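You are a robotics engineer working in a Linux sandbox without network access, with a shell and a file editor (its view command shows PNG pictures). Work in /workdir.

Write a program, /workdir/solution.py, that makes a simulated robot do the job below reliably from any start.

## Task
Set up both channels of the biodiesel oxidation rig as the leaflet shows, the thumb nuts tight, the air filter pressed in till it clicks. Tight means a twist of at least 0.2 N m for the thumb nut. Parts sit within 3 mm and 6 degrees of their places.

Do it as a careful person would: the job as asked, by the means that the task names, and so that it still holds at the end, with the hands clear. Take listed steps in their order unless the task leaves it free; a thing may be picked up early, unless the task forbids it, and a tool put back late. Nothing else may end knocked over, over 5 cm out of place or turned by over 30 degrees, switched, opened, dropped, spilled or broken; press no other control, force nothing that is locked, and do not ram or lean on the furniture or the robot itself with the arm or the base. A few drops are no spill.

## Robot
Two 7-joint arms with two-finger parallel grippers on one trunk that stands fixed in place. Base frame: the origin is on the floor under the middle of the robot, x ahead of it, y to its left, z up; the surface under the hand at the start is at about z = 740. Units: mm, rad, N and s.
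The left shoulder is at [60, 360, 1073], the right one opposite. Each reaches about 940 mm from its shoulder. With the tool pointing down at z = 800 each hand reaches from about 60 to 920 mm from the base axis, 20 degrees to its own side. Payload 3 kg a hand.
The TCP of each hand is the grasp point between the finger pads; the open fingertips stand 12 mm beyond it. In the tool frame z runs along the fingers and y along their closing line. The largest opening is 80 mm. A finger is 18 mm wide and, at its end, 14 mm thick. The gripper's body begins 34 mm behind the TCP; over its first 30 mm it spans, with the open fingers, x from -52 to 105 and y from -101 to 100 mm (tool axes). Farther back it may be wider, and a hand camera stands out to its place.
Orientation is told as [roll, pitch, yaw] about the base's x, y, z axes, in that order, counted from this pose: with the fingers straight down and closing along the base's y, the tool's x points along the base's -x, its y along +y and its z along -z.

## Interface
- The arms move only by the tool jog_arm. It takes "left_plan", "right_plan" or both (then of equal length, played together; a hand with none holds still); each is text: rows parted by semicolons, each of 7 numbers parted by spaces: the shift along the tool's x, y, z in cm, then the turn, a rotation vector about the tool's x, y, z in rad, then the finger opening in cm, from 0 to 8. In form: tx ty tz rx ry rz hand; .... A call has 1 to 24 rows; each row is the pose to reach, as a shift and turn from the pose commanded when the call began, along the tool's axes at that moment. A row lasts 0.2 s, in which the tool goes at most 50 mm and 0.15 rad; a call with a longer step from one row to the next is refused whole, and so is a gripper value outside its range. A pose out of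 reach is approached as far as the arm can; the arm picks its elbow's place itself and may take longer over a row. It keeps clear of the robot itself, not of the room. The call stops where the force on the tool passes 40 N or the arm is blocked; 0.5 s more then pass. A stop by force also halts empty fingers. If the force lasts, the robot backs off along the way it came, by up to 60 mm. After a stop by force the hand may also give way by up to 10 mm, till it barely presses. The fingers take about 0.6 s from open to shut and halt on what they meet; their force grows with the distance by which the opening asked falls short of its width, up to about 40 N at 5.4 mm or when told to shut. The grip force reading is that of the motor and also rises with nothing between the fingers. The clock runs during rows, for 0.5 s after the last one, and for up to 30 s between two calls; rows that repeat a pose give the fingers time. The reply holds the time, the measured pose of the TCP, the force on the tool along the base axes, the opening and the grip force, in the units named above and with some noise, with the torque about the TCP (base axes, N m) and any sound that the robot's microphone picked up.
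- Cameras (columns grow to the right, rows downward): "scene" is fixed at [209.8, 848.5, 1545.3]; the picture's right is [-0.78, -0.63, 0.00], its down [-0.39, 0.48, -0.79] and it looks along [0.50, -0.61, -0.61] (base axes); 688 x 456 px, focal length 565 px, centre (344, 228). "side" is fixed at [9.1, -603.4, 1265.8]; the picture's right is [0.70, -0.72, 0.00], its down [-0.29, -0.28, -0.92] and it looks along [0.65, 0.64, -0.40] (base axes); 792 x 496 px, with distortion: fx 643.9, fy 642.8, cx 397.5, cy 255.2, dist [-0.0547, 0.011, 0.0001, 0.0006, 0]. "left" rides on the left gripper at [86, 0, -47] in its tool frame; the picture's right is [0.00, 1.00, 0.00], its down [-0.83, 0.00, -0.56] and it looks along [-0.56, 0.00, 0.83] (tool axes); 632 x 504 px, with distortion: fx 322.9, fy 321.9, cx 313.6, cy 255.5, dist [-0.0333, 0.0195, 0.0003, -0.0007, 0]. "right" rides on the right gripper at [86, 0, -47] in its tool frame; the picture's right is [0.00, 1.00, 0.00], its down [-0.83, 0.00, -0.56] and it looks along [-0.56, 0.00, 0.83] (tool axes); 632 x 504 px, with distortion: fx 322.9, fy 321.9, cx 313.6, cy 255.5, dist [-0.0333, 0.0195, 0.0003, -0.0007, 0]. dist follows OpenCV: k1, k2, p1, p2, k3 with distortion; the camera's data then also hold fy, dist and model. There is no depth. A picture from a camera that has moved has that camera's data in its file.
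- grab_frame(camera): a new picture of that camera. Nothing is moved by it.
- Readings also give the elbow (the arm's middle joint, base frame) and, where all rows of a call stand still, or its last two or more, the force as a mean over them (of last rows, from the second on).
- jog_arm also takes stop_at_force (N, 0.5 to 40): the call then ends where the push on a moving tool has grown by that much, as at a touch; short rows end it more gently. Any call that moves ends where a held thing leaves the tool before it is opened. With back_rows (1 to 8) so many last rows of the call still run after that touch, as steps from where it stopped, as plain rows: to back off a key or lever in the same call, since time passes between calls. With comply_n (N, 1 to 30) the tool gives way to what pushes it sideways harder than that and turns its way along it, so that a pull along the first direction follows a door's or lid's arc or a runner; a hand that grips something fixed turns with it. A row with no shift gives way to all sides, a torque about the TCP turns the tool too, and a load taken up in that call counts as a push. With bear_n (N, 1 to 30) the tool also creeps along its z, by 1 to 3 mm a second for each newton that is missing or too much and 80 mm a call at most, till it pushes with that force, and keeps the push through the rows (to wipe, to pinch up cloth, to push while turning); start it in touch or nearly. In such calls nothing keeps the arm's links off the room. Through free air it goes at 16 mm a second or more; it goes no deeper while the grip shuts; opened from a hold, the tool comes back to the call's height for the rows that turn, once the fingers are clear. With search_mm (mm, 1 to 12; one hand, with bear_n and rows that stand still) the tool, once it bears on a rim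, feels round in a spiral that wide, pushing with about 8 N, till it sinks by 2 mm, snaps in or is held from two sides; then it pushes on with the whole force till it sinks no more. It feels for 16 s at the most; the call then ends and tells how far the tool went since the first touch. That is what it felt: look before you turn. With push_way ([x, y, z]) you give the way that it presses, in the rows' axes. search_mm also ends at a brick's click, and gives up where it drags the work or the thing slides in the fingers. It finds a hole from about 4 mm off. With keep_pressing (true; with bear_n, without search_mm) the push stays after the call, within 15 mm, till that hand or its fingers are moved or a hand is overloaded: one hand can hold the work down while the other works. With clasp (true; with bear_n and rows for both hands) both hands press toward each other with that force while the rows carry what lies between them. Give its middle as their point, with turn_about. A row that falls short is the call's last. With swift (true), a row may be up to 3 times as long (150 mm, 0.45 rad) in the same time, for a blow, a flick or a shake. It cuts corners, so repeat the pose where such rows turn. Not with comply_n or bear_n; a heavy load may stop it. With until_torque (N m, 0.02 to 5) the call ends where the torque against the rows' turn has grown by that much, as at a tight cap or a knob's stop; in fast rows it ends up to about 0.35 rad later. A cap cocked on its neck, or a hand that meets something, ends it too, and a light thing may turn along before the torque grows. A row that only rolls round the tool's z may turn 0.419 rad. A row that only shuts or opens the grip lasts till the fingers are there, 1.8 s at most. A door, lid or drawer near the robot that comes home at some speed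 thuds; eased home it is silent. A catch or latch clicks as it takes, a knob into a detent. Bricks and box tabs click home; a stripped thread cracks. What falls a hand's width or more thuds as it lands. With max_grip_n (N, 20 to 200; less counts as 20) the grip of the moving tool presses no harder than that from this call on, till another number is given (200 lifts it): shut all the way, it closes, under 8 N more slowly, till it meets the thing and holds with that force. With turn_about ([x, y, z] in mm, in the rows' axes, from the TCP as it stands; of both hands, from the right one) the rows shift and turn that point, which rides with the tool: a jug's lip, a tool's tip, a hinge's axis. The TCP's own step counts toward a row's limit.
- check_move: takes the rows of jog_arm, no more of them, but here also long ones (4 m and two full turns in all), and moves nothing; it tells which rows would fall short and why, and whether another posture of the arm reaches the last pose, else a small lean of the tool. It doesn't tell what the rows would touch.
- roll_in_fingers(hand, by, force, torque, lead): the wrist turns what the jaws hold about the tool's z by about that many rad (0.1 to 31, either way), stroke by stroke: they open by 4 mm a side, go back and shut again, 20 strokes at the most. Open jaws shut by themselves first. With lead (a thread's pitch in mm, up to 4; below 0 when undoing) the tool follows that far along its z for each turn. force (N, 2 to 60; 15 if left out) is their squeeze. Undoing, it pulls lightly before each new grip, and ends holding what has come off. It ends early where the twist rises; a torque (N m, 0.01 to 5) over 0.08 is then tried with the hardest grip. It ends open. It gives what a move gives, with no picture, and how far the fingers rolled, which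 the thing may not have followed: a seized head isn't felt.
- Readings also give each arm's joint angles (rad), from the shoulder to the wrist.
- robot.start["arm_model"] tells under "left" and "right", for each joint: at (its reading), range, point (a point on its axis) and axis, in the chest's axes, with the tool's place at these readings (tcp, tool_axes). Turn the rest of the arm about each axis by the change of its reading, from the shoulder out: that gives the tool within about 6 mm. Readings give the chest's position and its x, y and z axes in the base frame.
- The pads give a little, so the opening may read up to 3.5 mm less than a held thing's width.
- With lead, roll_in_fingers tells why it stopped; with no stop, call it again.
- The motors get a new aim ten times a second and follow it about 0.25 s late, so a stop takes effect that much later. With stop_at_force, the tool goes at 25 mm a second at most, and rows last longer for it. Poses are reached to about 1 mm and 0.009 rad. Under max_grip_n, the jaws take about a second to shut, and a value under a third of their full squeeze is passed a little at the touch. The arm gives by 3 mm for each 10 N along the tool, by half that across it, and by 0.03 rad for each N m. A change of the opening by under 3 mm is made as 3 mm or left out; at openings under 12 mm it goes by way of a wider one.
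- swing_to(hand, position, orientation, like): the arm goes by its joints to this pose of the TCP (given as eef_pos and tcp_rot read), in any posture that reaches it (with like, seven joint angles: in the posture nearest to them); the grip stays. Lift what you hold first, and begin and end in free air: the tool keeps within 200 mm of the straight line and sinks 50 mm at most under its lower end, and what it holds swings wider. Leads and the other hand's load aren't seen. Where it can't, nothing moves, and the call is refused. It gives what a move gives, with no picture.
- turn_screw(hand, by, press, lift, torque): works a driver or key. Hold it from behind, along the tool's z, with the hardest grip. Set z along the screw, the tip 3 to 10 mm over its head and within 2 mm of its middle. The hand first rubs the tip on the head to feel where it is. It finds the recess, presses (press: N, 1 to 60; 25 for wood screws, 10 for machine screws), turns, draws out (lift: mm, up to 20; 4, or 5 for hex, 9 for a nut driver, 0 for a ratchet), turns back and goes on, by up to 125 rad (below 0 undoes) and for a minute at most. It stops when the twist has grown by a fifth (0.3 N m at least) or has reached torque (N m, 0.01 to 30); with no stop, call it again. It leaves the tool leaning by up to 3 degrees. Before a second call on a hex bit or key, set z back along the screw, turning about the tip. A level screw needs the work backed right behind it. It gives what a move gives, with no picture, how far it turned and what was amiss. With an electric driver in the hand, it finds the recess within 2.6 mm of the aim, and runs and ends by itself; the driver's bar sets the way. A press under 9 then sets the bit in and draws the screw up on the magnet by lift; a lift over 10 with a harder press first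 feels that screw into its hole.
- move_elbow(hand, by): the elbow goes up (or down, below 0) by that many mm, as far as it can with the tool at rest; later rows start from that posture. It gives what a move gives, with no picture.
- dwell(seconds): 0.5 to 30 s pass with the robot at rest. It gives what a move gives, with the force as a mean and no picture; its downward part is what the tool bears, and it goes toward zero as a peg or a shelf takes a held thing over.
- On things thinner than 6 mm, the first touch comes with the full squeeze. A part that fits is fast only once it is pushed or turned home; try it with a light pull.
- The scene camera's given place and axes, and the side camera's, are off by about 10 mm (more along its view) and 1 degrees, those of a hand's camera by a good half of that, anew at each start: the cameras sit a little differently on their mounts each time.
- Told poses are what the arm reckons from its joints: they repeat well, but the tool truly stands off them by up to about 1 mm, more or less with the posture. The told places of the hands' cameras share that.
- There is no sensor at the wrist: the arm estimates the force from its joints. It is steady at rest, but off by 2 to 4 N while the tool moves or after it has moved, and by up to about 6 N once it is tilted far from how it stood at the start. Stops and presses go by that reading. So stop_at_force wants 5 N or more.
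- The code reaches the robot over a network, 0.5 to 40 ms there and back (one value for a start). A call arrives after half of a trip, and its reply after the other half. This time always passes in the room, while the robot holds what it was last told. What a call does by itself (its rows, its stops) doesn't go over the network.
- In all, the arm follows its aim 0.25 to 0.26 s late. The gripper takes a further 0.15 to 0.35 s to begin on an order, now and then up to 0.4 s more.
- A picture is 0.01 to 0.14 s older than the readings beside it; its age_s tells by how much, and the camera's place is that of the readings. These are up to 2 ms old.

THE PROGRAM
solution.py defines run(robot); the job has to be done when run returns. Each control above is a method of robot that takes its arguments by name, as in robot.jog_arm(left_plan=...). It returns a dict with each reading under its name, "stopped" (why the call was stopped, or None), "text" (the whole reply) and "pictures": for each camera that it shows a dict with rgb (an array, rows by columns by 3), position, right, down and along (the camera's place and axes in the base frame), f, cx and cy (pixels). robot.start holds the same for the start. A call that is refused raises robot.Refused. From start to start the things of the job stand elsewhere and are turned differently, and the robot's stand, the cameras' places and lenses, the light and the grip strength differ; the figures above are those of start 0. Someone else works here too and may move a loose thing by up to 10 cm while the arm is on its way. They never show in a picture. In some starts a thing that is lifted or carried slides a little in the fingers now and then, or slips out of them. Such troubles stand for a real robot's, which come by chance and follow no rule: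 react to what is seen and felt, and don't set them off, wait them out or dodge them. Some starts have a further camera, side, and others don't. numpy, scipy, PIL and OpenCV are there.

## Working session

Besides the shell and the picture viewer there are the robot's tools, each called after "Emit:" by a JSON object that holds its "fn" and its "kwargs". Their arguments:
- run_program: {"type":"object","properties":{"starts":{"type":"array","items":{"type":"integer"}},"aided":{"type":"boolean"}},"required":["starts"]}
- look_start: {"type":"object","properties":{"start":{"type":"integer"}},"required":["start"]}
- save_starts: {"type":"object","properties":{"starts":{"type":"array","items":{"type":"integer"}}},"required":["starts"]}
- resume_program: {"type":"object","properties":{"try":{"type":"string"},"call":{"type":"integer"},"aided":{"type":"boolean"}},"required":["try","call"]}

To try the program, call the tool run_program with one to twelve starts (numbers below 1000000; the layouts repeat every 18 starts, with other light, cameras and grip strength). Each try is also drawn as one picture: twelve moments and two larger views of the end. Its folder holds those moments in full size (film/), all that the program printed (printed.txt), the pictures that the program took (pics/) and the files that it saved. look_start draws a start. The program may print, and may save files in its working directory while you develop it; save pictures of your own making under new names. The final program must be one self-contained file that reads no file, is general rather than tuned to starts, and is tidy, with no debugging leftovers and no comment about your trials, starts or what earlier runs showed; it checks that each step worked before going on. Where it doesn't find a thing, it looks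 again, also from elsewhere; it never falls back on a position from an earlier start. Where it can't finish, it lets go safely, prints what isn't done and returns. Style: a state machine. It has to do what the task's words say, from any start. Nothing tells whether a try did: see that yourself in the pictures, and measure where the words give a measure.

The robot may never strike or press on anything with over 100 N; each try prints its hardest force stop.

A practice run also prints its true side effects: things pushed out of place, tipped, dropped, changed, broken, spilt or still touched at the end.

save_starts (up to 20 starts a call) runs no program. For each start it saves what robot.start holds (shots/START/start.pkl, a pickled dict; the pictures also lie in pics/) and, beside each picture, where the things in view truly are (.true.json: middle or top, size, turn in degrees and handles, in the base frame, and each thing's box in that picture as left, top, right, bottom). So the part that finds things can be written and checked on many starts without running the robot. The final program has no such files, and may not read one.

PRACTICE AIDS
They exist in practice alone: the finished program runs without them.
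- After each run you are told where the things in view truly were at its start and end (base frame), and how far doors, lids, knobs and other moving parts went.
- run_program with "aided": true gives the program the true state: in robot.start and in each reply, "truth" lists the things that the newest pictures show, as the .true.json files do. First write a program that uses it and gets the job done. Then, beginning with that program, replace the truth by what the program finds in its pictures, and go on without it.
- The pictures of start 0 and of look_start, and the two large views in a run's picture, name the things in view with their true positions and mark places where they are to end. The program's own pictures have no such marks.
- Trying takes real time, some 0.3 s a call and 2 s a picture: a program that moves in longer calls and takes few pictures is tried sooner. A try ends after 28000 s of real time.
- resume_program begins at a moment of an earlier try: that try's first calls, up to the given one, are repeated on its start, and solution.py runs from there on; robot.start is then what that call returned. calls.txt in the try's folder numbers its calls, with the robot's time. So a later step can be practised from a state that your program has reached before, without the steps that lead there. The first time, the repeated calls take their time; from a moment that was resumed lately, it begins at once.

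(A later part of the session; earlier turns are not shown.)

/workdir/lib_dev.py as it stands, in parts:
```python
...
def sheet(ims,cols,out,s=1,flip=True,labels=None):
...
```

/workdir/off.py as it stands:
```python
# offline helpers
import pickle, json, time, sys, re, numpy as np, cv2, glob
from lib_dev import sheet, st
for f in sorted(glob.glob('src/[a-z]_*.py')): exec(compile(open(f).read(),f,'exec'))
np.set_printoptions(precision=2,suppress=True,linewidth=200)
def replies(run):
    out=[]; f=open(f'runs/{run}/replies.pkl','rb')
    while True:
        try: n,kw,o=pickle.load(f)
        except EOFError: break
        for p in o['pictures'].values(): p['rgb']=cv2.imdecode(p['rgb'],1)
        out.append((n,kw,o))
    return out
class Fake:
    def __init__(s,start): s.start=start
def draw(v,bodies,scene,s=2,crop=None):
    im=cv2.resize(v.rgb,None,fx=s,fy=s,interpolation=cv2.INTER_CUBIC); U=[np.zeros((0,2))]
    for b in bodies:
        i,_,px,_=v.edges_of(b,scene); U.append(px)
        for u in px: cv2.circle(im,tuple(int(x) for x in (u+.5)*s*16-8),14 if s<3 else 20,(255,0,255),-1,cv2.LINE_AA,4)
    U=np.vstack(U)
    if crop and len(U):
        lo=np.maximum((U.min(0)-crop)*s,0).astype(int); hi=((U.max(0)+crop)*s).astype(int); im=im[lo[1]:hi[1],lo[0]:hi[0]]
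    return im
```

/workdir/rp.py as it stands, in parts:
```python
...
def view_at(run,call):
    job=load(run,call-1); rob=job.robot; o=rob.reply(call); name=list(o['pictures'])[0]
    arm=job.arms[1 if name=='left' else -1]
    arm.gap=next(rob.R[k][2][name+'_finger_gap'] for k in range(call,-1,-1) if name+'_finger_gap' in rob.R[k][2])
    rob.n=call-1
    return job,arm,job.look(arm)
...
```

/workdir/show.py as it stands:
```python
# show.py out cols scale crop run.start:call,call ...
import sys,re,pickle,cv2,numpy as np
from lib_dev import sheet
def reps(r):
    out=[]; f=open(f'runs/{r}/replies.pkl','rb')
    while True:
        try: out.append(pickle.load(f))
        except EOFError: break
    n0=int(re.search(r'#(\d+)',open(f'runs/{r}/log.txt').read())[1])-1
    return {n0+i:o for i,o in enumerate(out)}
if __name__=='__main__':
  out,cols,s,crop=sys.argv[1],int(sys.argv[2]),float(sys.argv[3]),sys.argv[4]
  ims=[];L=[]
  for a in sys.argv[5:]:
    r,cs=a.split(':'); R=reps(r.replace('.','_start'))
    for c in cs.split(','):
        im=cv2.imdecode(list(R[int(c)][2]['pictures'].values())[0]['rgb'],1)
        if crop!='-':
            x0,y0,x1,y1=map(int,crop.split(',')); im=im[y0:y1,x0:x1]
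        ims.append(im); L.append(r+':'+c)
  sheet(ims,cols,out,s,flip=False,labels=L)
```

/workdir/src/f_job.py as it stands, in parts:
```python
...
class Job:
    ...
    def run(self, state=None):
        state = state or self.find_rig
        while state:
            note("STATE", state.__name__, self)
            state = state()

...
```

Emit:
{"fn": "run_program", "kwargs": {"starts": [0,5,6,13]}}

```text
start 0: the program ran to its end; ended at 828 s after 278 calls; force stops 0; side effects: ox lance0 is still touched; picture: runs/010_start0/film.png
truly, at the start (base frame, mm): heat sleeve middle [668.0, 232.0, 769.0], turned -104.0 degrees; reaction tube middle [775.0, 407.0, 806.0], turned -90.0 degrees; measuring cup middle [609.0, 402.0, 775.0], turned -86.0 degrees; cup cover middle [580.0, 318.0, 752.0], turned -95.0 degrees; tube head middle [568.0, 178.0, 747.0], turned 124.0 degrees; air lance middle [780.0, 300.0, 817.0], turned 0.0 degrees; electrode middle [757.0, -160.0, 788.0], turned -90.0 degrees; vapour bridge middle [807.0, -190.0, 796.0], turned -90.0 degrees; heat sleeve middle [686.0, -180.0, 769.0], turned -109.0 degrees; reaction tube middle [775.0, 347.0, 806.0], turned -90.0 degrees; measuring cup middle [596.0, -307.0, 775.0], turned -93.0 degrees; cup cover middle [591.0, -207.0, 752.0], turned 109.0 degrees; tube head middle [605.0, -97.0, 747.0], turned -49.0 degrees; air lance middle [780.0, 258.0, 817.0], turned 0.0 degrees; electrode middle [757.0, -210.0, 788.0], turned -90.0 degrees; vapour bridge middle [807.0, -290.0, 796.0], turned -90.0 degrees
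truly, at the end (base frame, mm): heat sleeve middle [725.0, 92.0, 779.0], turned -71.0 degrees; reaction tube middle [725.0, 92.0, 813.0], turned -162.0 degrees; measuring cup middle [726.0, 167.0, 830.0], turned -143.0 degrees; cup cover middle [725.0, 156.0, 870.0], turned -90.0 degrees; tube head middle [725.0, 104.0, 874.0], turned 89.0 degrees; air lance middle [750.0, 85.0, 850.0], turned -1.0 degrees; electrode middle [757.0, -160.0, 788.0], turned -90.0 degrees; vapour bridge middle [807.0, -190.0, 796.0], turned -90.0 degrees; heat sleeve middle [725.0, 8.0, 779.0], turned -53.0 degrees; reaction tube middle [726.0, 8.0, 813.0], turned -75.0 degrees; measuring cup middle [726.0, -67.0, 830.0], turned -48.0 degrees; cup cover middle [725.0, -56.0, 870.0], turned 90.0 degrees; tube head middle [726.0, -5.0, 874.0], turned -90.0 degrees; air lance middle [751.0, 15.0, 850.0], turned 0.0 degrees; electrode middle [757.0, -210.0, 788.0], turned -90.0 degrees; vapour bridge middle [807.0, -290.0, 796.0], turned -90.0 degrees
Not done: the air lance of channel A
Not done: the electrode of channel A

start 5: the program ran to its end; ended at 190 s after 109 calls; force stops 0; side effects: none; picture: runs/010_start5/film.png
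truly, at the start (base frame, mm): heat sleeve middle [696.0, 230.0, 769.0], turned -96.0 degrees; reaction tube middle [775.0, 407.0, 806.0], turned -90.0 degrees; measuring cup middle [664.0, 321.0, 775.0], turned -70.0 degrees; cup cover middle [584.0, 336.0, 752.0], turned -93.0 degrees; tube head middle [570.0, 199.0, 747.0], turned 110.0 degrees; air lance middle [780.0, 300.0, 817.0], turned 0.0 degrees; electrode middle [757.0, -160.0, 788.0], turned -90.0 degrees; vapour bridge middle [807.0, -190.0, 796.0], turned -90.0 degrees; heat sleeve middle [702.0, -168.0, 769.0], turned -95.0 degrees; reaction tube middle [775.0, 347.0, 806.0], turned -90.0 degrees; measuring cup middle [655.0, -291.0, 775.0], turned -79.0 degrees; cup cover middle [618.0, -184.0, 752.0], turned 97.0 degrees; tube head middle [563.0, -56.0, 747.0], turned -109.0 degrees; air lance middle [780.0, 258.0, 817.0], turned 0.0 degrees; electrode middle [757.0, -210.0, 788.0], turned -90.0 degrees; vapour bridge middle [807.0, -290.0, 796.0], turned -90.0 degrees
truly, at the end (base frame, mm): heat sleeve middle [725.0, 92.0, 779.0], turned -56.0 degrees; reaction tube middle [775.0, 407.0, 806.0], turned -96.0 degrees; measuring cup middle [664.0, 321.0, 775.0], turned -70.0 degrees; cup cover middle [584.0, 336.0, 752.0], turned -93.0 degrees; tube head middle [570.0, 199.0, 747.0], turned 110.0 degrees; air lance middle [780.0, 300.0, 817.0], turned 0.0 degrees; electrode middle [757.0, -160.0, 788.0], turned -90.0 degrees; vapour bridge middle [807.0, -190.0, 796.0], turned -90.0 degrees; heat sleeve middle [724.0, 8.0, 779.0], turned -53.0 degrees; reaction tube middle [724.0, 8.0, 813.0], turned -76.0 degrees; measuring cup middle [655.0, -291.0, 775.0], turned -79.0 degrees; cup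 cover middle [618.0, -184.0, 752.0], turned 97.0 degrees; tube head middle [563.0, -56.0, 747.0], turned -109.0 degrees; air lance middle [780.0, 258.0, 817.0], turned 0.0 degrees; electrode middle [757.0, -210.0, 788.0], turned -90.0 degrees; vapour bridge middle [807.0, -290.0, 796.0], turned -90.0 degrees
Not done: the reaction tube of channel A
Not done: the measuring cup of channel A

start 6: the program ran to its end; ended at 122 s after 69 calls; force stops 0; side effects: none; picture: runs/010_start6/film.png
truly, at the start (base frame, mm): heat sleeve middle [693.0, 241.0, 769.0], turned -76.0 degrees; reaction tube middle [775.0, 407.0, 806.0], turned -90.0 degrees; measuring cup middle [616.0, 426.0, 775.0], turned -99.0 degrees; cup cover middle [613.0, 332.0, 752.0], turned -94.0 degrees; tube head middle [618.0, 229.0, 747.0], turned 76.0 degrees; air lance middle [780.0, 300.0, 817.0], turned 0.0 degrees; electrode middle [757.0, -160.0, 788.0], turned -90.0 degrees; vapour bridge middle [807.0, -190.0, 796.0], turned -90.0 degrees; heat sleeve middle [659.0, -181.0, 769.0], turned -84.0 degrees; reaction tube middle [775.0, 347.0, 806.0], turned -90.0 degrees; measuring cup middle [683.0, -292.0, 775.0], turned -123.0 degrees; cup cover middle [586.0, -248.0, 752.0], turned 88.0 degrees; tube head middle [559.0, -56.0, 747.0], turned -77.0 degrees; air lance middle [780.0, 258.0, 817.0], turned 0.0 degrees; electrode middle [757.0, -210.0, 788.0], turned -90.0 degrees; vapour bridge middle [807.0, -290.0, 796.0], turned -90.0 degrees
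truly, at the end (base frame, mm): heat sleeve middle [693.0, 241.0, 769.0], turned -76.0 degrees; reaction tube middle [775.0, 407.0, 806.0], turned -90.0 degrees; measuring cup middle [616.0, 426.0, 775.0], turned -99.0 degrees; cup cover middle [613.0, 332.0, 752.0], turned -94.0 degrees; tube head middle [618.0, 229.0, 747.0], turned 76.0 degrees; air lance middle [780.0, 300.0, 817.0], turned 0.0 degrees; electrode middle [757.0, -160.0, 788.0], turned -90.0 degrees; vapour bridge middle [807.0, -190.0, 796.0], turned -90.0 degrees; heat sleeve middle [662.0, -188.0, 769.0], turned -84.0 degrees; reaction tube middle [775.0, 347.0, 806.0], turned -90.0 degrees; measuring cup middle [683.0, -292.0, 775.0], turned -123.0 degrees; cup cover middle [586.0, -248.0, 752.0], turned 88.0 degrees; tube head middle [559.0, -56.0, 747.0], turned -77.0 degrees; air lance middle [780.0, 258.0, 817.0], turned 0.0 degrees; electrode middle [757.0, -210.0, 788.0], turned -90.0 degrees; vapour bridge middle [807.0, -290.0, 796.0], turned -90.0 degrees
Not done: the heat sleeve of channel B
Not done: the heat sleeve of channel A

start 13: the program ran to its end; ended at 219 s after 114 calls; force stops 0; side effects: ox tube0 is still touched; picture: runs/010_start13/film.png
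truly, at the start (base frame, mm): heat sleeve middle [665.0, 243.0, 769.0], turned -82.0 degrees; reaction tube middle [775.0, 407.0, 806.0], turned -90.0 degrees; measuring cup middle [671.0, 421.0, 775.0], turned -60.0 degrees; cup cover middle [581.0, 280.0, 752.0], turned -102.0 degrees; tube head middle [587.0, 181.0, 747.0], turned 119.0 degrees; air lance middle [780.0, 300.0, 817.0], turned 0.0 degrees; electrode middle [757.0, -160.0, 788.0], turned -90.0 degrees; vapour bridge middle [807.0, -190.0, 796.0], turned -90.0 degrees; heat sleeve middle [685.0, -133.0, 769.0], turned -97.0 degrees; reaction tube middle [775.0, 347.0, 806.0], turned -90.0 degrees; measuring cup middle [603.0, -292.0, 775.0], turned -99.0 degrees; cup cover middle [599.0, -190.0, 752.0], turned 113.0 degrees; tube head middle [557.0, -94.0, 747.0], turned -74.0 degrees; air lance middle [780.0, 258.0, 817.0], turned 0.0 degrees; electrode middle [757.0, -210.0, 788.0], turned -90.0 degrees; vapour bridge middle [807.0, -290.0, 796.0], turned -90.0 degrees
truly, at the end (base frame, mm): heat sleeve middle [725.0, 92.0, 779.0], turned -116.0 degrees; reaction tube middle [724.0, 93.0, 813.0], turned -161.0 degrees; measuring cup middle [671.0, 421.0, 775.0], turned -60.0 degrees; cup cover middle [581.0, 280.0, 752.0], turned -102.0 degrees; tube head middle [587.0, 181.0, 747.0], turned 119.0 degrees; air lance middle [780.0, 300.0, 817.0], turned 0.0 degrees; electrode middle [757.0, -160.0, 788.0], turned -90.0 degrees; vapour bridge middle [807.0, -190.0, 796.0], turned -90.0 degrees; heat sleeve middle [726.0, 8.0, 779.0], turned -128.0 degrees; reaction tube middle [725.0, 8.0, 813.0], turned -76.0 degrees; measuring cup middle [603.0, -292.0, 775.0], turned -99.0 degrees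; cup cover middle [599.0, -190.0, 752.0], turned 113.0 degrees; tube head middle [557.0, -94.0, 747.0], turned -74.0 degrees; air lance middle [780.0, 258.0, 817.0], turned 0.0 degrees; electrode middle [757.0, -210.0, 788.0], turned -90.0 degrees; vapour bridge middle [807.0, -290.0, 796.0], turned -90.0 degrees
Not done: the reaction tube of channel A
Not done: the measuring cup of channel A
```

```bash
cd /workdir; cat > nt.sh <<'E'
#!/bin/bash
# nt.sh run.start [from-pattern] : compact notes
f=runs/${1/./_start}/notes.txt
sed -n "/${2:-=== }/,\$p" $f | grep -v -e PRINT -e ' -- ' ${3:+-e "$3"} | sed -e 's/  */ /g' -e 's/\[ /[/g' -e 's/ \]/]/g' -e 's/(\(0\.[0-9][0-9]\)[0-9]*)/\1/' -e 's/-0\. /0 /g;s/ 0\. / 0 /g' | cut -c1-220
E
chmod +x nt.sh; ./nt.sh 010.0 '=== ' ' look \| plan \| carried\| down None'
```

```text
=== [('filter', 0)] call 26 t=38
 28 located (0.80, ([-0.24, 0.02, 0 , 1.34, 0.73, -0.]))
 31 gap 20.60 [-0.1 1. -0.3]
 32 gripped [0.81] [112.] [0.16 0.2 0.01 -4.52 3.11 -0.] [-0.06 0.15 -0.]
 35 in hand 0.83 0.85 [0.07 0.02 -0.06 0.35 3.72 0.84] [0.19 0.01 -0.19 0.34 5.63 0.57]
 36 hover [1.23 0.14 16.87]
 37 lowered False [0.05 -0.25 8.77] [-0.3 -0.4 -1.7]
 45 touched [0.47 0.27 2.11] [0.8 0.5 0.2] stopped in row 13 (left hand): the force on the tool changed by as much as was asked; the commanded pose now lies on the row's line, as far along as the tool got
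 46 pressed [1.27 -0.63 1.21] [-7.5 3.3 27.5] heard: snap
 48 check [0.87] [156.] [-0.38 0.51 1.01 0.38 1.51 -1.46]
=== [('probe', 0)] call 48 t=86
 51 located (0.96, ([0.16, -0.12, -0.02, 0.78, -2.86, -0.]))
 54 gap 13.00 [0.5 0.3 0.1]
 55 gripped [0.86] [37.] [0.17 0.01 0 0.48 1.68 0.02] [0.73 0.27 1.1]
 57 in hand 0.85 0.84 [0.04 0.04 0 -0.29 0.66 0.31] [0.08 0.04 -0.02 -0.35 1.36 0.23]
 58 hover [-0.51 -0.2 40.51]
 59 lowered False [0.44 0.05 -0.69] [-3.5 -2.4 6.7]
 62 check [0.94] [74.] [-0.01 0.06 0.14 1.46 -1.9 0.7]
=== [('sleeve', -1)] call 62 t=110
 64 located (0.92, ([-0.34, -0.21, 0 , 0 , 0 , 0.]))
 67 gap 44.60 [-0.1 -0.6 0.1]
 68 gripped [0.92] [123.] [-0.64 0.61 0 0. 0 -0.01] [0.3 0.21 -0.04]
 70 in hand 0.94 0.95 [0.06 0.08 -0.02 0.04 -2.59 0.5] [0.12 0.07 -0.06 -0.07 -3.35 0.14]
 71 hover [0.74 0.09 49.03]
 72 lowered True [0.04 -0.29 0.03] [-1.3 -1.3 -0.6]
 75 check [0.93] [80.] [0.27 0.03 0.27 3.71 -0.08 -0.]
=== [('sleeve', 1)] call 75 t=133
 78 located (0.82, ([0.06, 0.05, 0 , 0 , 0 , 0.]))
 81 gap 44.90 [1.3 -2.2 1.6]
 82 gripped [0.76] [123.] [0.27 -0.13 0 0. 0 -0.] [-0.33 0.58 -0.54]
 84 in hand 0.77 0.78 [0.1 -0.05 0.02 0.32 1.47 0.86] [0.17 -0.05 -0.03 0.18 1.57 0.48]
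 85 hover [-0.21 0.41 49.28]
 86 lowered True [0.31 -0.29 0.38] [0.3 -0.7 1.3]
 89 check [0.93] [91.] [0.08 -0.31 0.67 -2.08 -2.04 -0.]
=== [('tube', -1)] call 89 t=161
 91 located (0.41, ([1.91, 0.03, -0.01, 6.52, -2.38, 0.01]))
 94 gap 31.40 [1.3 -0.9 2.]
 95 gripped [0.44] [117.] [0.92 -0.47 0.01 5.18 1.63 1.92] [-1.25 0.45 -0.13]
 97 in hand 0.47 0.65 [-0.05 -0.03 -0.04 0.51 -3.36 -0.26] [-0.73 0.1 0.87 -3.52 52.07 0.35]
 98 hover [0.5 -0.2 59.09]
 99 lowered True [0.58 -0.22 53.69] [0.5 0.5 0.]
 100 in hand 0.55 0.55 [0. -0.02 -0.03 0.64 1.2 1.62] [0.03 -0.03 -0.11 1.05 6.15 2.13]
 101 searched [-1.17 2.62 -0.02] [2.8 0.8 -0.5] stopped in row 2 (left hand): it sank and bears again, or is held from two sides; the commanded pose is now the measured one
 102 lowered True [-0.47 2.71 0.1] [1.4 -0.7 0.7]
 105 check [0.6] [168.] [-0.25 0.23 0.11 -0.99 -4.8 0.32]
=== [('tube', 1)] call 105 t=190
 107 located (0.51, ([2.62, 1.76, -0.02, 6.03, 2.02, 0.]))
 110 gap 31.70 [3. -0.5 1.5]
 111 gripped [0.45] [123.] [-0.44 -0.17 0 -0.63 -0.02 0.] [0.73 0.52 -0.46]
 113 in hand 0.46 0.64 [0.11 0.04 0.05 -0.25 6.26 0.67] [-1.58 -0.06 2.12 0.95 70.65 -0.24]
 114 hover [0.6 -0.66 60.14]
 115 lowered True [0.8 -0.57 52.24] [0.7 -0.3 0.4]
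 116 in hand 0.54 0.54 [-0.02 -0.04 -0.04 0.24 -0.81 -1.73] [2.26 0.06 -2.07 -0.12 33.23 3.83]
 117 searched [0.39 1.21 -1.51] [0.9 0.1 2.4] stopped in row 2 (left hand): it sank and bears again, or is held from two sides; the commanded pose is now the measured one
 118 lowered False [0.71 0.66 -1.22] [2.7 -1.8 5.4]
 121 check [0.65] [168.] [-0.27 0.5 0.49 -6.02 -3.15 0.76]
=== [('cup', 1)] call 121 t=220
 123 located (0.50, ([-0.69, -0.69, 0 , 0 , 0 , 0.]))
 126 gap 49.90 [2.3 -0.5 0.4]
 127 gripped [0.53] [188.] [0.18 0.58 0 0. 0 0.71] [-0.42 0.19 -0.32]
 129 in hand 0.54 0.37 [0.02 0.03 0 -0.13 -4.59 -0.39] [-0.18 -0.03 0.9 0.49 33.25 0.02]
 130 hover [0. 0.43 11.92]
 131 lowered True [0.7 0.03 0.02] [0.8 -0.3 1.7]
 134 check [0.65] [223.] [0.14 0.02 0.64 -9.84 -2.03 -12.76]
=== [('cup', -1)] call 134 t=239
 137 located (0.61, ([-0.24, -0.82, 0 , 0 , 0 , 0.]))
 140 gap 49.40 [0.2 -0.1 -0.3]
 141 gripped [0.56] [185.] [0.16 0.25 0 0. 0 6.67] [-0.06 0.11 -0.14]
 143 in hand 0.64 0.64 [0.01 0.08 -0.16 -0.65 -7.35 0.45] [0.18 0.06 -0.2 -0.3 -13.82 0.05]
 144 hover [0.09 -0.36 12.6]
 145 lowered True [0.35 0.17 -0.2] [-0.2 -0.6 -1.2]
 148 check [0.64] [223.] [0.15 0.41 0.11 1.18 -0.99 11.19]
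=== [('cover', -1)] call 148 t=260
 150 located (0.86, ([0.4 , 0.22, 0 , 0 , 0 , -1.5]))
 153 gap 52.80 [0.9 -1.3 2.]
 154 gripped [0.94] [183.] [-0.02 0.29 -0.02 0 0. 2.14] [-0.19 0.21 -0.32]
 156 in hand 0.95 0.94 [-0.16 0.04 0.17 -0.29 2.35 -0.09] [-0.3 0.06 0.3 0 1.75 0.21]
 157 hover [0.14 0.45 30.63]
 158 lowered True [0.47 0.28 0.03] [-0.4 -1.3 -2.2]
 161 check [0.93] [208.] [0.4 -0.48 0 -2.24 -1.42 -1.8]
=== [('cover', 1)] call 161 t=281
 164 located (0.78, ([0.1 , -0.77, 0 , 0 , 0 , 3.05]))
 167 gap 53.00 [1.6 0.8 0.4]
 168 gripped [0.87] [187.] [0.13 -0.65 -0.02 0 0. 0.61] [0.95 0.57 -0.03]
 170 in hand 0.92 0.89 [-0.09 0.07 0.21 -0.37 2.81 0.02] [-0.48 0.01 0.54 0.13 1. 0.47]
 171 hover [0.11 0.33 31.37]
 172 lowered True [-0.07 -0.17 0.37] [1.6 -0.8 2.1]
 175 check [0.75] [209.] [-0.4 0.33 -0.23 0.41 -5.12 4.15]
=== [('head', 1)] call 175 t=304
 177 located (0.92, ([-0.46, 0.2 , 0 , 0 , 0 , -0.62]))
 180 gap 36.70 [2.4 0.2 1.3]
 181 gripped [0.92] [136.] [0.35 1.01 -0.02 0 0. 14.86] [0.57 0.64 -0.02]
 183 in hand 0.82 0.83 [0 -0.02 0.12 -0.12 0.19 -2.02] [-0.24 0.01 0.28 -0.11 -2.03 -1.58]
 184 hover [-0.61 -0.07 23.18]
 185 lowered True [0.16 -0.16 4.07] [1.3 -1.3 1.1]
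 186 in hand 0.74 0.64 [-0.15 0.1 -0.01 -2.9 -5.25 -3.85] [-0.28 0.12 0.16 -2.19 -14.98 -1.3]
 187 searched [-0.14 0.19 -0.19] [2. -1.5 0.8] stopped in row 2 (left hand): it sank and bears again, or is held from two sides; the commanded pose is now the measured one
 188 lowered True [0.12 -0.25 -0.19] [2.1 0.8 0.8]
 191 check [0.84] [151.] [0.18 0.11 0.1 -2.51 -2.67 -24.58]
=== [('head', -1)] call 191 t=333
 194 located (0.99, ([-0.23, -0.34, 0 , 0 , 0 , 0.23]))
 197 gap 61.70 [-0.8 -0.1 -1.4]
=== [('head', -1)] call 201 t=352
 203 located (0.99, ([-0.43, -0.1 , 0 , 0 , 0 , 4.25]))
 206 gap 36.70 [-0.3 0.3 -1.1]
 207 gripped [0.87] [135.] [0.29 -0.64 -0.01 0 0. -8.44] [0.87 0.14 -0.18]
 209 in hand 0.82 0.81 [-0.06 0.01 0.07 -0.13 0.68 0.27] [-0.77 0.05 0.54 -0.17 -0.02 1.55]
 210 hover [0.21 0.01 22.9]
 211 lowered True [-0.29 -0.05 3.7] [-0.2 0.3 -0.3]
 212 in hand 0.84 0.81 [-0.06 0 0.02 -0.68 -3.18 -2.11] [-0.75 0.06 0.44 -0.01 -1.77 2.19]
 213 searched [0.49 -0.83 -0.65] [0.3 -0.3 -0.3] stopped in row 2 (right hand): it sank and bears again, or is held from two sides; the commanded pose is now the measured one
 214 lowered True [0.25 -0.15 -0.54] [-0.4 -0.5 -0.1]
 217 check [0.96] [152.] [0.25 0.55 -0.04 -1.62 -4.28 3.32]
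=== [('nut', -1)] call 217 t=377
 219 located (0.98, ([-0.14, 0.15, 0 , 0 , 0 , 0.]))
 222 gap 25.00 [-1.6 -2.6 -0.7]
 223 gripped [0.92] [59.] [-0.68 0.52 0 0. 0 -0.] [-0.09 0.11 0.52]
 225 in hand 0.97 0.97 [-0.04 0.05 -0.04 -0.05 -0.37 -0.32] [-0.05 0.05 -0.03 -0.04 -0.92 -0.28]
 226 hover [-0.15 -0.12 14.66]
 227 lowered True [0.25 -0.32 9.66] [0. -0.5 -0.3]
 228 rolled ['fingers rolled: 18.675', 'strokes: 7'] [-0.01 -0.23 6.66]
 229 rolled ['fingers rolled: 15.708', 'strokes: 6'] [0.05 -0.38 2.96]
 230 rolled ['strokes: 5', 'stopped: the twist at the wrist rose to the torque asked for'] [0.03 -0.2 2.07]
 233 check [0.96] [83.] [-0.07 -0.12 -0.12 0.9 -1.27 -0.44]
=== [('nut', 1)] call 233 t=569
 236 located (0.86, ([-0.18, 0.11, 0 , 0 , 0 , 0.]))
 239 gap 24.00 [1.8 -0.1 0.]
 240 gripped [0.78] [52.] [0.14 0.89 0 0 0. 0.] [-0.21 0.18 -0.11]
 242 in hand 0.79 0.77 [-0.02 0.06 0.02 -0.13 0.71 -0.35] [0.02 0.08 -0.11 -0.09 23.18 0.29]
 243 hover [-0.32 -0.12 14.59]
 244 lowered True [-0.35 -0.26 8.09] [1.3 -0.6 1.]
 245 rolled ['fingers rolled: 18.326', 'strokes: 7'] [-0.94 0.27 5.19]
 246 rolled ['fingers rolled: 15.533', 'strokes: 6'] [-0.54 0.45 2.59]
 247 rolled ['strokes: 5', 'stopped: the twist at the wrist rose to the torque asked for'] [0.14 -0.22 2.69]
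 250 check [0.83] [82.] [0.03 -0.18 -0.09 0.6 -0.08 -0.49]
=== [('lance', -1)] call 250 t=764
 252 located (0.93, ([0.2 , -0.28, -0.01, -1.83, 8.72, -7.59]))
 255 gap 11.30 [0. -0.1 0.5]
 256 gripped [0.86] [84.] [-0.07 0.14 0 -4.2 0.85 -11.07] [0.03 0.1 -0.26]
 258 in hand 0.85 0.83 [0.04 0.02 0.05 -0.94 0.9 1.32] [0.13 0.02 0.01 -0.45 -16.4 1.48]
 259 hover [-0.15 0.16 109.57]
 260 lowered True [0.31 -0.49 13.37] [1.3 0.5 1.2]
 261 in hand 0.72 0.68 [-0.01 0.03 -0.03 -0.67 -0.89 0.91] [0.15 0.02 0.87 0.31 -68.07 1.79]
 262 searched [1.46 -0.15 0.85] [-0.7 0.8 1.] stopped in row 2 (left hand): it sank and bears again, or is held from two sides; the commanded pose is now the measured one
 263 lowered True [-0.11 -0.45 1.87] [-5.1 0.9 3.3]
 266 check [0.96] [84.] [0.05 -0.13 -0.01 0.23 1.01 3.06]
=== [('lance', 1)] call 266 t=792
 268 located (0.91, ([0.29, -0.33, -0.02, -2.24, 8.22, -8.07]))
 271 gap 11.30 [0.9 -0.5 1.2]
 272 gripped [0.88] [85.] [-0.04 0.05 0 -2.49 -0.52 -10.69] [-0.05 0.15 -0.45]
 274 in hand 0.82 0.91 [0.06 0.01 0.05 0.19 2.55 1.07] [-0.64 0.02 0.78 0.29 10.89 0.86]
 275 hover [-0.59 0.29 108.81]
 276 lowered True [-0.54 0.01 2.39] [1.7 -0.7 0.7]
 277 in hand 0.77 0.77 [-0.02 0.02 -0.04 -0.43 -1.48 0.15] [-0.02 0.02 -0.03 -0.24 -2.25 0.62]
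 278 searched [-1.29 0.64 1.06] [1.3 -0.4 9.9] chest axes: [[1.0, 0.0, 0.0001], [0.0, 1.0, 0.0], [-0.0001, 0.0, 1.0]]
```

```bash
cd /workdir && ./nt.sh 010.5 '=== ' ' look \| plan \| carried\| down None' | grep -v -e located -e ' gap' -e hover -e gripped| head -12;  ./nt.sh 010.5 "=== ..'tube" ' look \| plan '; echo; ./nt.sh 010.6 '=== ' ' look \| plan ' | tail -22; echo;  ./nt.sh 010.13 "=== ..'tube" ' look \| plan '; grep -h -e touched -e pressed runs/010*/notes.txt | cut -c1-90; grep -h heard runs/010*/log.txt | grep -v STOPPED | sort | uniq -c
```

```text
=== [('filter', 0)] call 26 t=38
 35 in hand 0.65 0.69 [-0.01 -0.02 -0.15 0.56 2.6 0.71] [-0.48 0 0.07 0.48 12.78 0.96]
 37 lowered False [-0.41 -0.07 7.82] [1.3 0.1 -0.6]
 45 touched [0.48 -0.5 1.92] [0. 0.9 0.9] stopped in row 13 (left hand): the force on the tool changed by as much as was asked; the commanded pose now lies on the row's line, as far along as the tool got
 46 pressed [1.28 -0.7 0.72] [-11.3 6.4 28.2] heard: snap
 48 check [0.9] [156.] [-0.29 0.32 0.73 1.44 0.69 -3.47]
=== [('probe', 0)] call 48 t=85
 57 in hand 0.81 0.81 [0. 0.03 0 -0.72 0.07 0.14] [-0.57 0.02 0.27 -0.4 4.48 0.52]
 59 lowered True [0.28 0.11 -0.49] [0.9 0.1 -0.2]
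 62 check [0.93] [73.] [0.06 0.21 -0.14 -1.12 -4.63 0.24]
=== [('sleeve', -1)] call 62 t=108
 70 in hand 0.86 0.91 [0.21 0.08 -0.07 0.83 -1.14 2.52] [0.4 0.1 -0.16 0.13 -4.22 1.55]
=== [('tube', -1)] call 89 t=158
 91 located (0.47, ([2.31, -1.02, -0.01, -0.84, -5.42, 0.02]))
 93 down None [0.23 -0.07 0.27 0 0. -0.]
 94 gap 31.50 [0. 1.1 0.]
 95 gripped [0.51] [120.] [0.63 -0.55 0.01 5.5 3.11 1.08] [-1.11 0.17 -0.36]
 96 carried None 31.50
 97 in hand 0.58 0.57 [-0.02 0.04 -0.04 -0.53 1.67 -0.34] [-1.48 -0.03 1.56 0.38 70.83 -0.08]
 98 hover [-0.02 0.27 58.64]
 99 lowered True [0.7 -0.12 0.44] [0.3 0.3 1.8]
 102 check [0.64] [168.] [-0.18 -0.38 1.88 -5.9 -9.32 -2.78]
=== [('tube', 1)] call 102 t=180
 104 located (0.54, ([1.26, 0.51, -0.04, 4.82, -1.47, 0.01]))
 106 down None [0.68 0.03 0.23 0 0. -0.]
 107 gap 31.90 [0.5 1.5 1.1]
 108 gripped [0.39] [124.] [0.67 -0.07 0.01 7.09 12.14 2.24] [-1. -0.49 -0.28]
 109 carried stopped in row 4 (left hand): the held thing left the tool; the commanded pose is now the measured one 0.00

 35 in hand 0.81 0.87 [0.06 0.02 -0.04 -0.11 1.16 0.33] [0.17 0.01 -0.15 -0.16 1.2 0.18]
 36 hover [-0.85 0.6 15.82]
 37 lowered False [-0.46 0 8.32] [-1.8 1.4 0.9]
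 45 touched [0.56 0.42 1.55] [-0.4 -0.3 0.5] stopped in row 11 (left hand): the force on the tool changed by as much as was asked; the commanded pose now lies on the row's line, as far along as the tool got
 46 pressed [1.56 0.12 0.55] [-7.2 3.2 28.2] heard: snap
 48 check [0.91] [156.] [-0.32 0.37 0.78 0.39 1.24 -2.36]
=== [('probe', 0)] call 48 t=86
 51 located (0.94, ([0.19, -0.13, -0.02, 0.78, -3.63, 0.]))
 53 down None [0.18 -0.59 -0.01 0 0 -0.]
 54 gap 12.90 [-0.3 0.4 1.]
 55 gripped [0.75] [36.] [0.19 -0.35 0 0.35 0.36 -0.04] [-0.49 0.31 0.17]
 56 carried None 12.90
 57 in hand 0.88 0.85 [0.01 -0.01 -0.02 -0.07 0.64 0.37] [0.75 -0.04 -0.53 -0.05 -3.06 -0.14]
 58 hover [0.14 -0.56 40.83]
 59 lowered True [-0.16 0.96 -0.27] [-0.8 0.2 0.5]
 62 check [0.97] [74.] [-0.16 0.35 -0.01 0.22 -3.15 0.82]
=== [('sleeve', -1)] call 62 t=110
 64 located (0.87, ([-0.21, 0 , 0 , 0 , 0 , 0.]))
 66 down None [-0.19 0.33 -0.12 0 0 -0.]
 67 gap 44.70 [-0.1 -1. 0.7]
 68 gripped [0.89] [122.] [0.08 -0.13 0.01 0 0. -0.01] [-0.37 -0.05 0.36]
 69 carried stopped in row 4 (right hand): the held thing left the tool; the commanded pose is now the measured one 0.00

=== [('tube', -1)] call 89 t=161
 91 located (0.56, ([0.3 , -1.94, 0.02, -3.25, 5.37, -0.03]))
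 93 down None [-0.12 -0.21 -0.35 0 0 0.]
 94 gap 31.50 [0.2 0 1.1]
 95 gripped [0.61] [121.] [0.61 -0.43 0.01 -14.31 -22.45 4.62] [-0.25 0.18 0.2]
 96 carried None 31.50
 97 in hand 0.53 0.64 [-0.01 -0.16 -0.11 2.67 -0.31 1.4] [-2.24 -0.03 2.78 1.51 73.47 0.19]
 98 hover [0.81 0.19 59.43]
 99 lowered False [0.57 -0.13 -2.06] [0.4 -0.3 3.8]
 102 check [0.61] [168.] [-0.08 0.22 0 -2.57 0.34 -0.74]
=== [('tube', 1)] call 102 t=183
 104 located (0.64, ([1.12, -0.9 , -0.01, -5.54, -5.27, 0.03]))
 106 down None [-0.16 -0.27 -0.31 0 0 -0.]
 107 gap 31.90 [0.7 0.7 1.]
 108 gripped [0.58] [124.] [-0.28 -0.46 -0.01 -1. 7.24 -1.34] [1.04 0.1 0.31]
 109 carried None 31.90
 110 in hand 0.51 0.66 [-0.05 0.01 -0.02 -0.35 -4.3 -0.65] [0.41 0.08 -3.02 -1.09 -4.31 0.99]
 111 hover [-0.43 -0.04 59.77]
 112 lowered True [-0.33 -0.43 2.57] [1.1 0.4 1.9]
 113 in hand 0.63 0.54 [-0.01 0.03 -0.09 -0.21 0.27 0.12] [-3.25 0.01 3.54 -1.29 16.77 -5.95]
 114 searched [-2.29 1.48 2.3] [4.5 -5.5 7.9] chest axes: [[1.0, 0.0, 0.0001], [0.0, 1.0, 0.0002], [-0.0001, -0.0002, 1.0]]
  45 touched [0.47 0.27 2.11] [0.8 0.5 0.2] stopped in row 13 (left hand): the force on th
  46 pressed [ 1.27 -0.63  1.21] [-7.5  3.3 27.5] heard: snap
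  45 touched [0.35 0.3  1.75] [ 0.3 -0.5  2. ] stopped in row 11 (left hand): the force on
  46 pressed [ 1.25 -0.2   0.45] [-7.4  2.8 27.5] heard: snap
  45 touched [ 0.48 -0.5   1.92] [0.  0.9 0.9] stopped in row 13 (left hand): the force on
  46 pressed [ 1.28 -0.7   0.72] [-11.3   6.4  28.2] heard: snap
  45 touched [0.56 0.42 1.55] [-0.4 -0.3  0.5] stopped in row 11 (left hand): the force on
  46 pressed [1.56 0.12 0.55] [-7.2  3.2 28.2] heard: snap
      4 heard: snap
```

View /workdir/runs/010_start0/film.png

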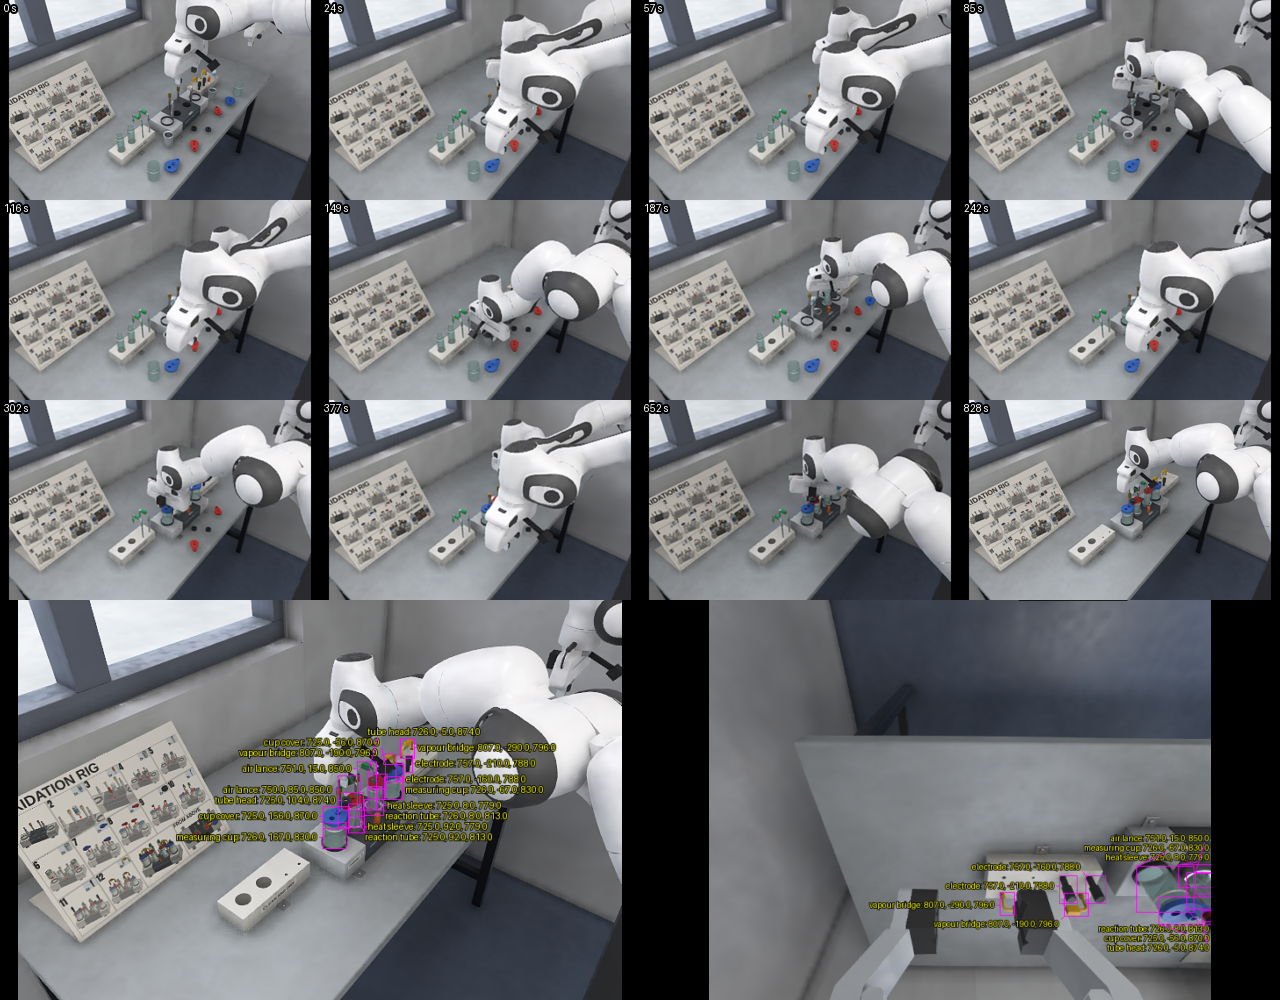

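```bash
cd /workdir && cat > lg.sh <<'E'
#!/bin/bash
# lg.sh run.start arm from to : compact log
f=runs/${1/./_start}/log.txt
o=left; [ $2 = left ] && o=right
sed -n "/^#$3 /,/^#$(( $4 + 1 )) /p" $f | grep -v -e "^$o" -e '^chest' -e '^$' -e STOPPED -e 'joint' -e elbow -e 'picture' | sed -e "s/^$2_//" | tr '\n' ' ' | sed 's/#/\n#/g' | cut -c1-520; echo
E
chmod +x lg.sh; ./lg.sh 010.5 left 107 109; ./lg.sh 010.6 right 67 69; ./lg.sh 010.0 right 227 231;  ./lg.sh 010.0 left 244 248; grep -A25 '^#46 ' runs/010_start0/log.txt | tail -6
```

```text
#107 jog_arm {'left_plan': '3 rows .. -0.00110 0.00000 -0.00107 -0.00000 0.00000 0.00000 0.00000'} time_s: 188.5 eef_pos: [774.9, 408.0, 857.5] tcp_rot: [0.0, -0.002, 0.485] force: [0.5, 1.5, 1.1] mean force: [0.43, 1.42, 1.11] wrist_torque: [-0.14, 0.02, 0.04] finger_gap: 31.9 grasp_force: 40.1 
#108 grab_frame {'camera': 'left'} taken 
#109 jog_arm {'left_plan': '21 rows .. 19.03480 -25.48768 -7.52324 0.02171 0.00481 1.22802 0.00000'} time_s: 189.9 eef_pos: [775.7, 408.0, 956.4] tcp_rot: [0.0, -0.002, 0.485] force: [-0.4, 1.1, 0.6] wrist_torque: [-0.21, 0.03, -0.16] finger_gap: 0.0 grasp_force: 19.8 stopped in row 4 (left hand): the held thing left the tool; the commanded pose is now the measured one 


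#67 jog_arm {'right_plan': '3 rows .. -0.00072 0.00001 -0.00100 -0.00000 -0.00000 0.00000 0.00000'} time_s: 120.3 eef_pos: [658.4, -181.4, 800.1] tcp_rot: [0.002, 0.0, 0.309] force: [-0.1, -1.0, 0.7] mean force: [-0.24, -0.35, 0.78] wrist_torque: [0.03, 0.08, 0.01] finger_gap: 44.7 grasp_force: 38.6 
#68 grab_frame {'camera': 'right'} taken 
#69 jog_arm {'right_plan': '17 rows .. -12.04369 15.91676 -6.75046 0.00024 -0.00118 -0.78186 0.00000'} time_s: 121.9 eef_pos: [658.7, -180.9, 902.2] tcp_rot: [-0.002, 0.005, 0.311] force: [0.2, -0.1, -0.3] wrist_torque: [0.04, -0.11, -0.03] finger_gap: 0.0 grasp_force: 30.1 stopped in row 4 (right hand): the held thing left the tool; the commanded pose is now the measured one 


#227 jog_arm {'right_plan': '11 rows .. -0.00785 -0.00626 1.99158 0.00041 0.00131 -0.00057 0.00000', 'stop_at_force': 8} time_s: 390.1 eef_pos: [725.8, -27.1, 907.1] tcp_rot: [0.003, -0.003, 1.525] force: [0.0, -0.5, -0.3] wrist_torque: [0.01, 0.01, 0.07] finger_gap: 25.0 grasp_force: 39.3 stopped in row 7 (right hand): the force on the tool changed by as much as was asked; the commanded pose now lies on the row's line, as far along as the tool got 
#228 roll_in_fingers {'hand': 'right', 'by': 31, 'force': 15, 'torque': 0.35, 'lead': 1.25} time_s: 454.5 eef_pos: [725.1, -26.8, 904.1] tcp_rot: [0.007, 0.009, -1.451] force: [0.0, 1.2, -0.5] mean force: [-0.03, 1.14, -0.59] wrist_torque: [-0.1, 0.0, 0.03] finger_gap: 39.4 grasp_force: 0.1 fingers rolled: 18.675 strokes: 7 
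#229 roll_in_fingers {'hand': 'right', 'by': 31, 'force': 15, 'torque': 0.35, 'lead': 1.25} time_s: 517.8 eef_pos: [725.2, -26.8, 900.4] tcp_rot: [0.004, 0.0, -1.459] force: [-0.6, 0.2, -0.8] mean force: [-0.55, 0.32, -0.79] wrist_torque: [0.04, -0.09, 0.05] finger_gap: 39.4 grasp_force: 0.1 fingers rolled: 15.708 strokes: 6 
#230 roll_in_fingers {'hand': 'right', 'by': 31, 'force': 15, 'torque': 0.35, 'lead': 1.25} time_s: 566.7 eef_pos: [725.1, -27.0, 899.5] tcp_rot: [0.0, -0.012, 0.318] force: [0.4, -0.1, -0.8] mean force: [0.45, -0.02, -0.79] wrist_torque: [-0.05, 0.05, 0.13] finger_gap: 39.6 grasp_force: 0.0 fingers rolled: 8.587 strokes: 5 stopped: the twist at the wrist rose to the torque asked for 
#231 jog_arm {'right_plan': '3 rows .. -0.00002 0.00001 -0.00113 0.00000 0.00000 0.00000 3.10000'} time_s: 568.0 eef_pos: [725.1, -26.9, 899.5] tcp_rot: [0.0, -0.012, 0.316] force: [0.5, -0.1, -0.9] mean force: [0.39, -0.12, -0.81] wrist_torque: [-0.04, 0.06, 0.12] finger_gap: 30.7 grasp_force: 0.1 
#232 jog_arm {'right_plan': '4 rows .. -0.05389 -0.00162 -4.50089 0.00000 -0.00000 0.00000 3.10000'} 


#244 jog_arm {'left_plan': '11 rows .. 0.00283 0.00133 1.99011 -0.00136 -0.00056 -0.00075 0.00000', 'stop_at_force': 8} time_s: 588.1 eef_pos: [724.9, 126.4, 905.0] tcp_rot: [0.002, -0.007, -1.541] force: [1.3, -0.6, 1.0] wrist_torque: [0.16, 0.14, -0.17] finger_gap: 23.5 grasp_force: 39.9 stopped in row 7 (left hand): the force on the tool changed by as much as was asked; the commanded pose now lies on the row's line, as far along as the tool got 
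#245 roll_in_fingers {'hand': 'left', 'by': 31, 'force': 15, 'torque': 0.35, 'lead': 1.25} time_s: 652.4 eef_pos: [725.0, 126.5, 902.1] tcp_rot: [0.009, -0.007, 2.13] force: [1.1, -0.8, 0.5] mean force: [1.23, -0.84, 0.56] wrist_torque: [0.16, 0.18, 0.07] finger_gap: 37.7 grasp_force: 0.0 fingers rolled: 18.326 strokes: 7 
#246 roll_in_fingers {'hand': 'left', 'by': 31, 'force': 15, 'torque': 0.35, 'lead': 1.25} time_s: 715.7 eef_pos: [725.3, 126.5, 899.5] tcp_rot: [-0.007, -0.014, 2.299] force: [0.8, -0.2, 0.7] mean force: [0.71, -0.23, 0.64] wrist_torque: [0.12, 0.08, 0.02] finger_gap: 37.7 grasp_force: 0.0 fingers rolled: 15.533 strokes: 6 
#247 roll_in_fingers {'hand': 'left', 'by': 31, 'force': 15, 'torque': 0.35, 'lead': 1.25} time_s: 761.2 eef_pos: [725.3, 126.1, 899.6] tcp_rot: [0.007, 0.006, -1.128] force: [0.5, 0.5, 0.5] mean force: [0.48, 0.65, 0.52] wrist_torque: [0.03, 0.03, 0.18] finger_gap: 37.7 grasp_force: 0.0 fingers rolled: 4.346 strokes: 5 stopped: the twist at the wrist rose to the torque asked for 
#248 jog_arm {'left_plan': '3 rows .. 0.00012 0.00006 -0.00113 0.00000 -0.00000 0.00000 3.10000'} time_s: 762.7 eef_pos: [725.3, 126.1, 899.6] tcp_rot: [0.007, 0.006, -1.128] force: [0.5, 0.5, 0.6] mean force: [0.54, 0.49, 0.51] wrist_torque: [0.03, 0.02, 0.18] finger_gap: 30.7 grasp_force: 0.0 
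#249 jog_arm {'left_plan': '4 rows .. 0.02768 0.03088 -4.50103 -0.00000 0.00000 -0.00000 3.10000'} 

left joints allow a turn about the tool's z of: [3.142, -2.793]
chest position: [-0.9, 0.1, 1073.0]
chest axes: [[1.0, 0.0, 0.0009], [0.0, 1.0, 0.0], [-0.0009, 0.0, 1.0]]
heard: snap
STOPPED=None KEYS=["left joints allow a turn about the tool's z of", 'heard']
```

```bash
cd /workdir && cat > m2.py <<'E'
from rp import *
ims=[]
for run,call in (('010.0',91),('010.0',95),('010.0',97),('010.0',105),('010.13',97),('010.13',110),('010.5',97),('010.5',102)):
    job,arm,v=view_at(run,call)
    ims.append(cv2.resize(v.rgb[150:480,215:415],None,fx=2.3,fy=2.3,interpolation=cv2.INTER_CUBIC))
sheet(ims,4,'v/a.png',flip=False)
E
python3 m2.py
```

```text
(no output)
```

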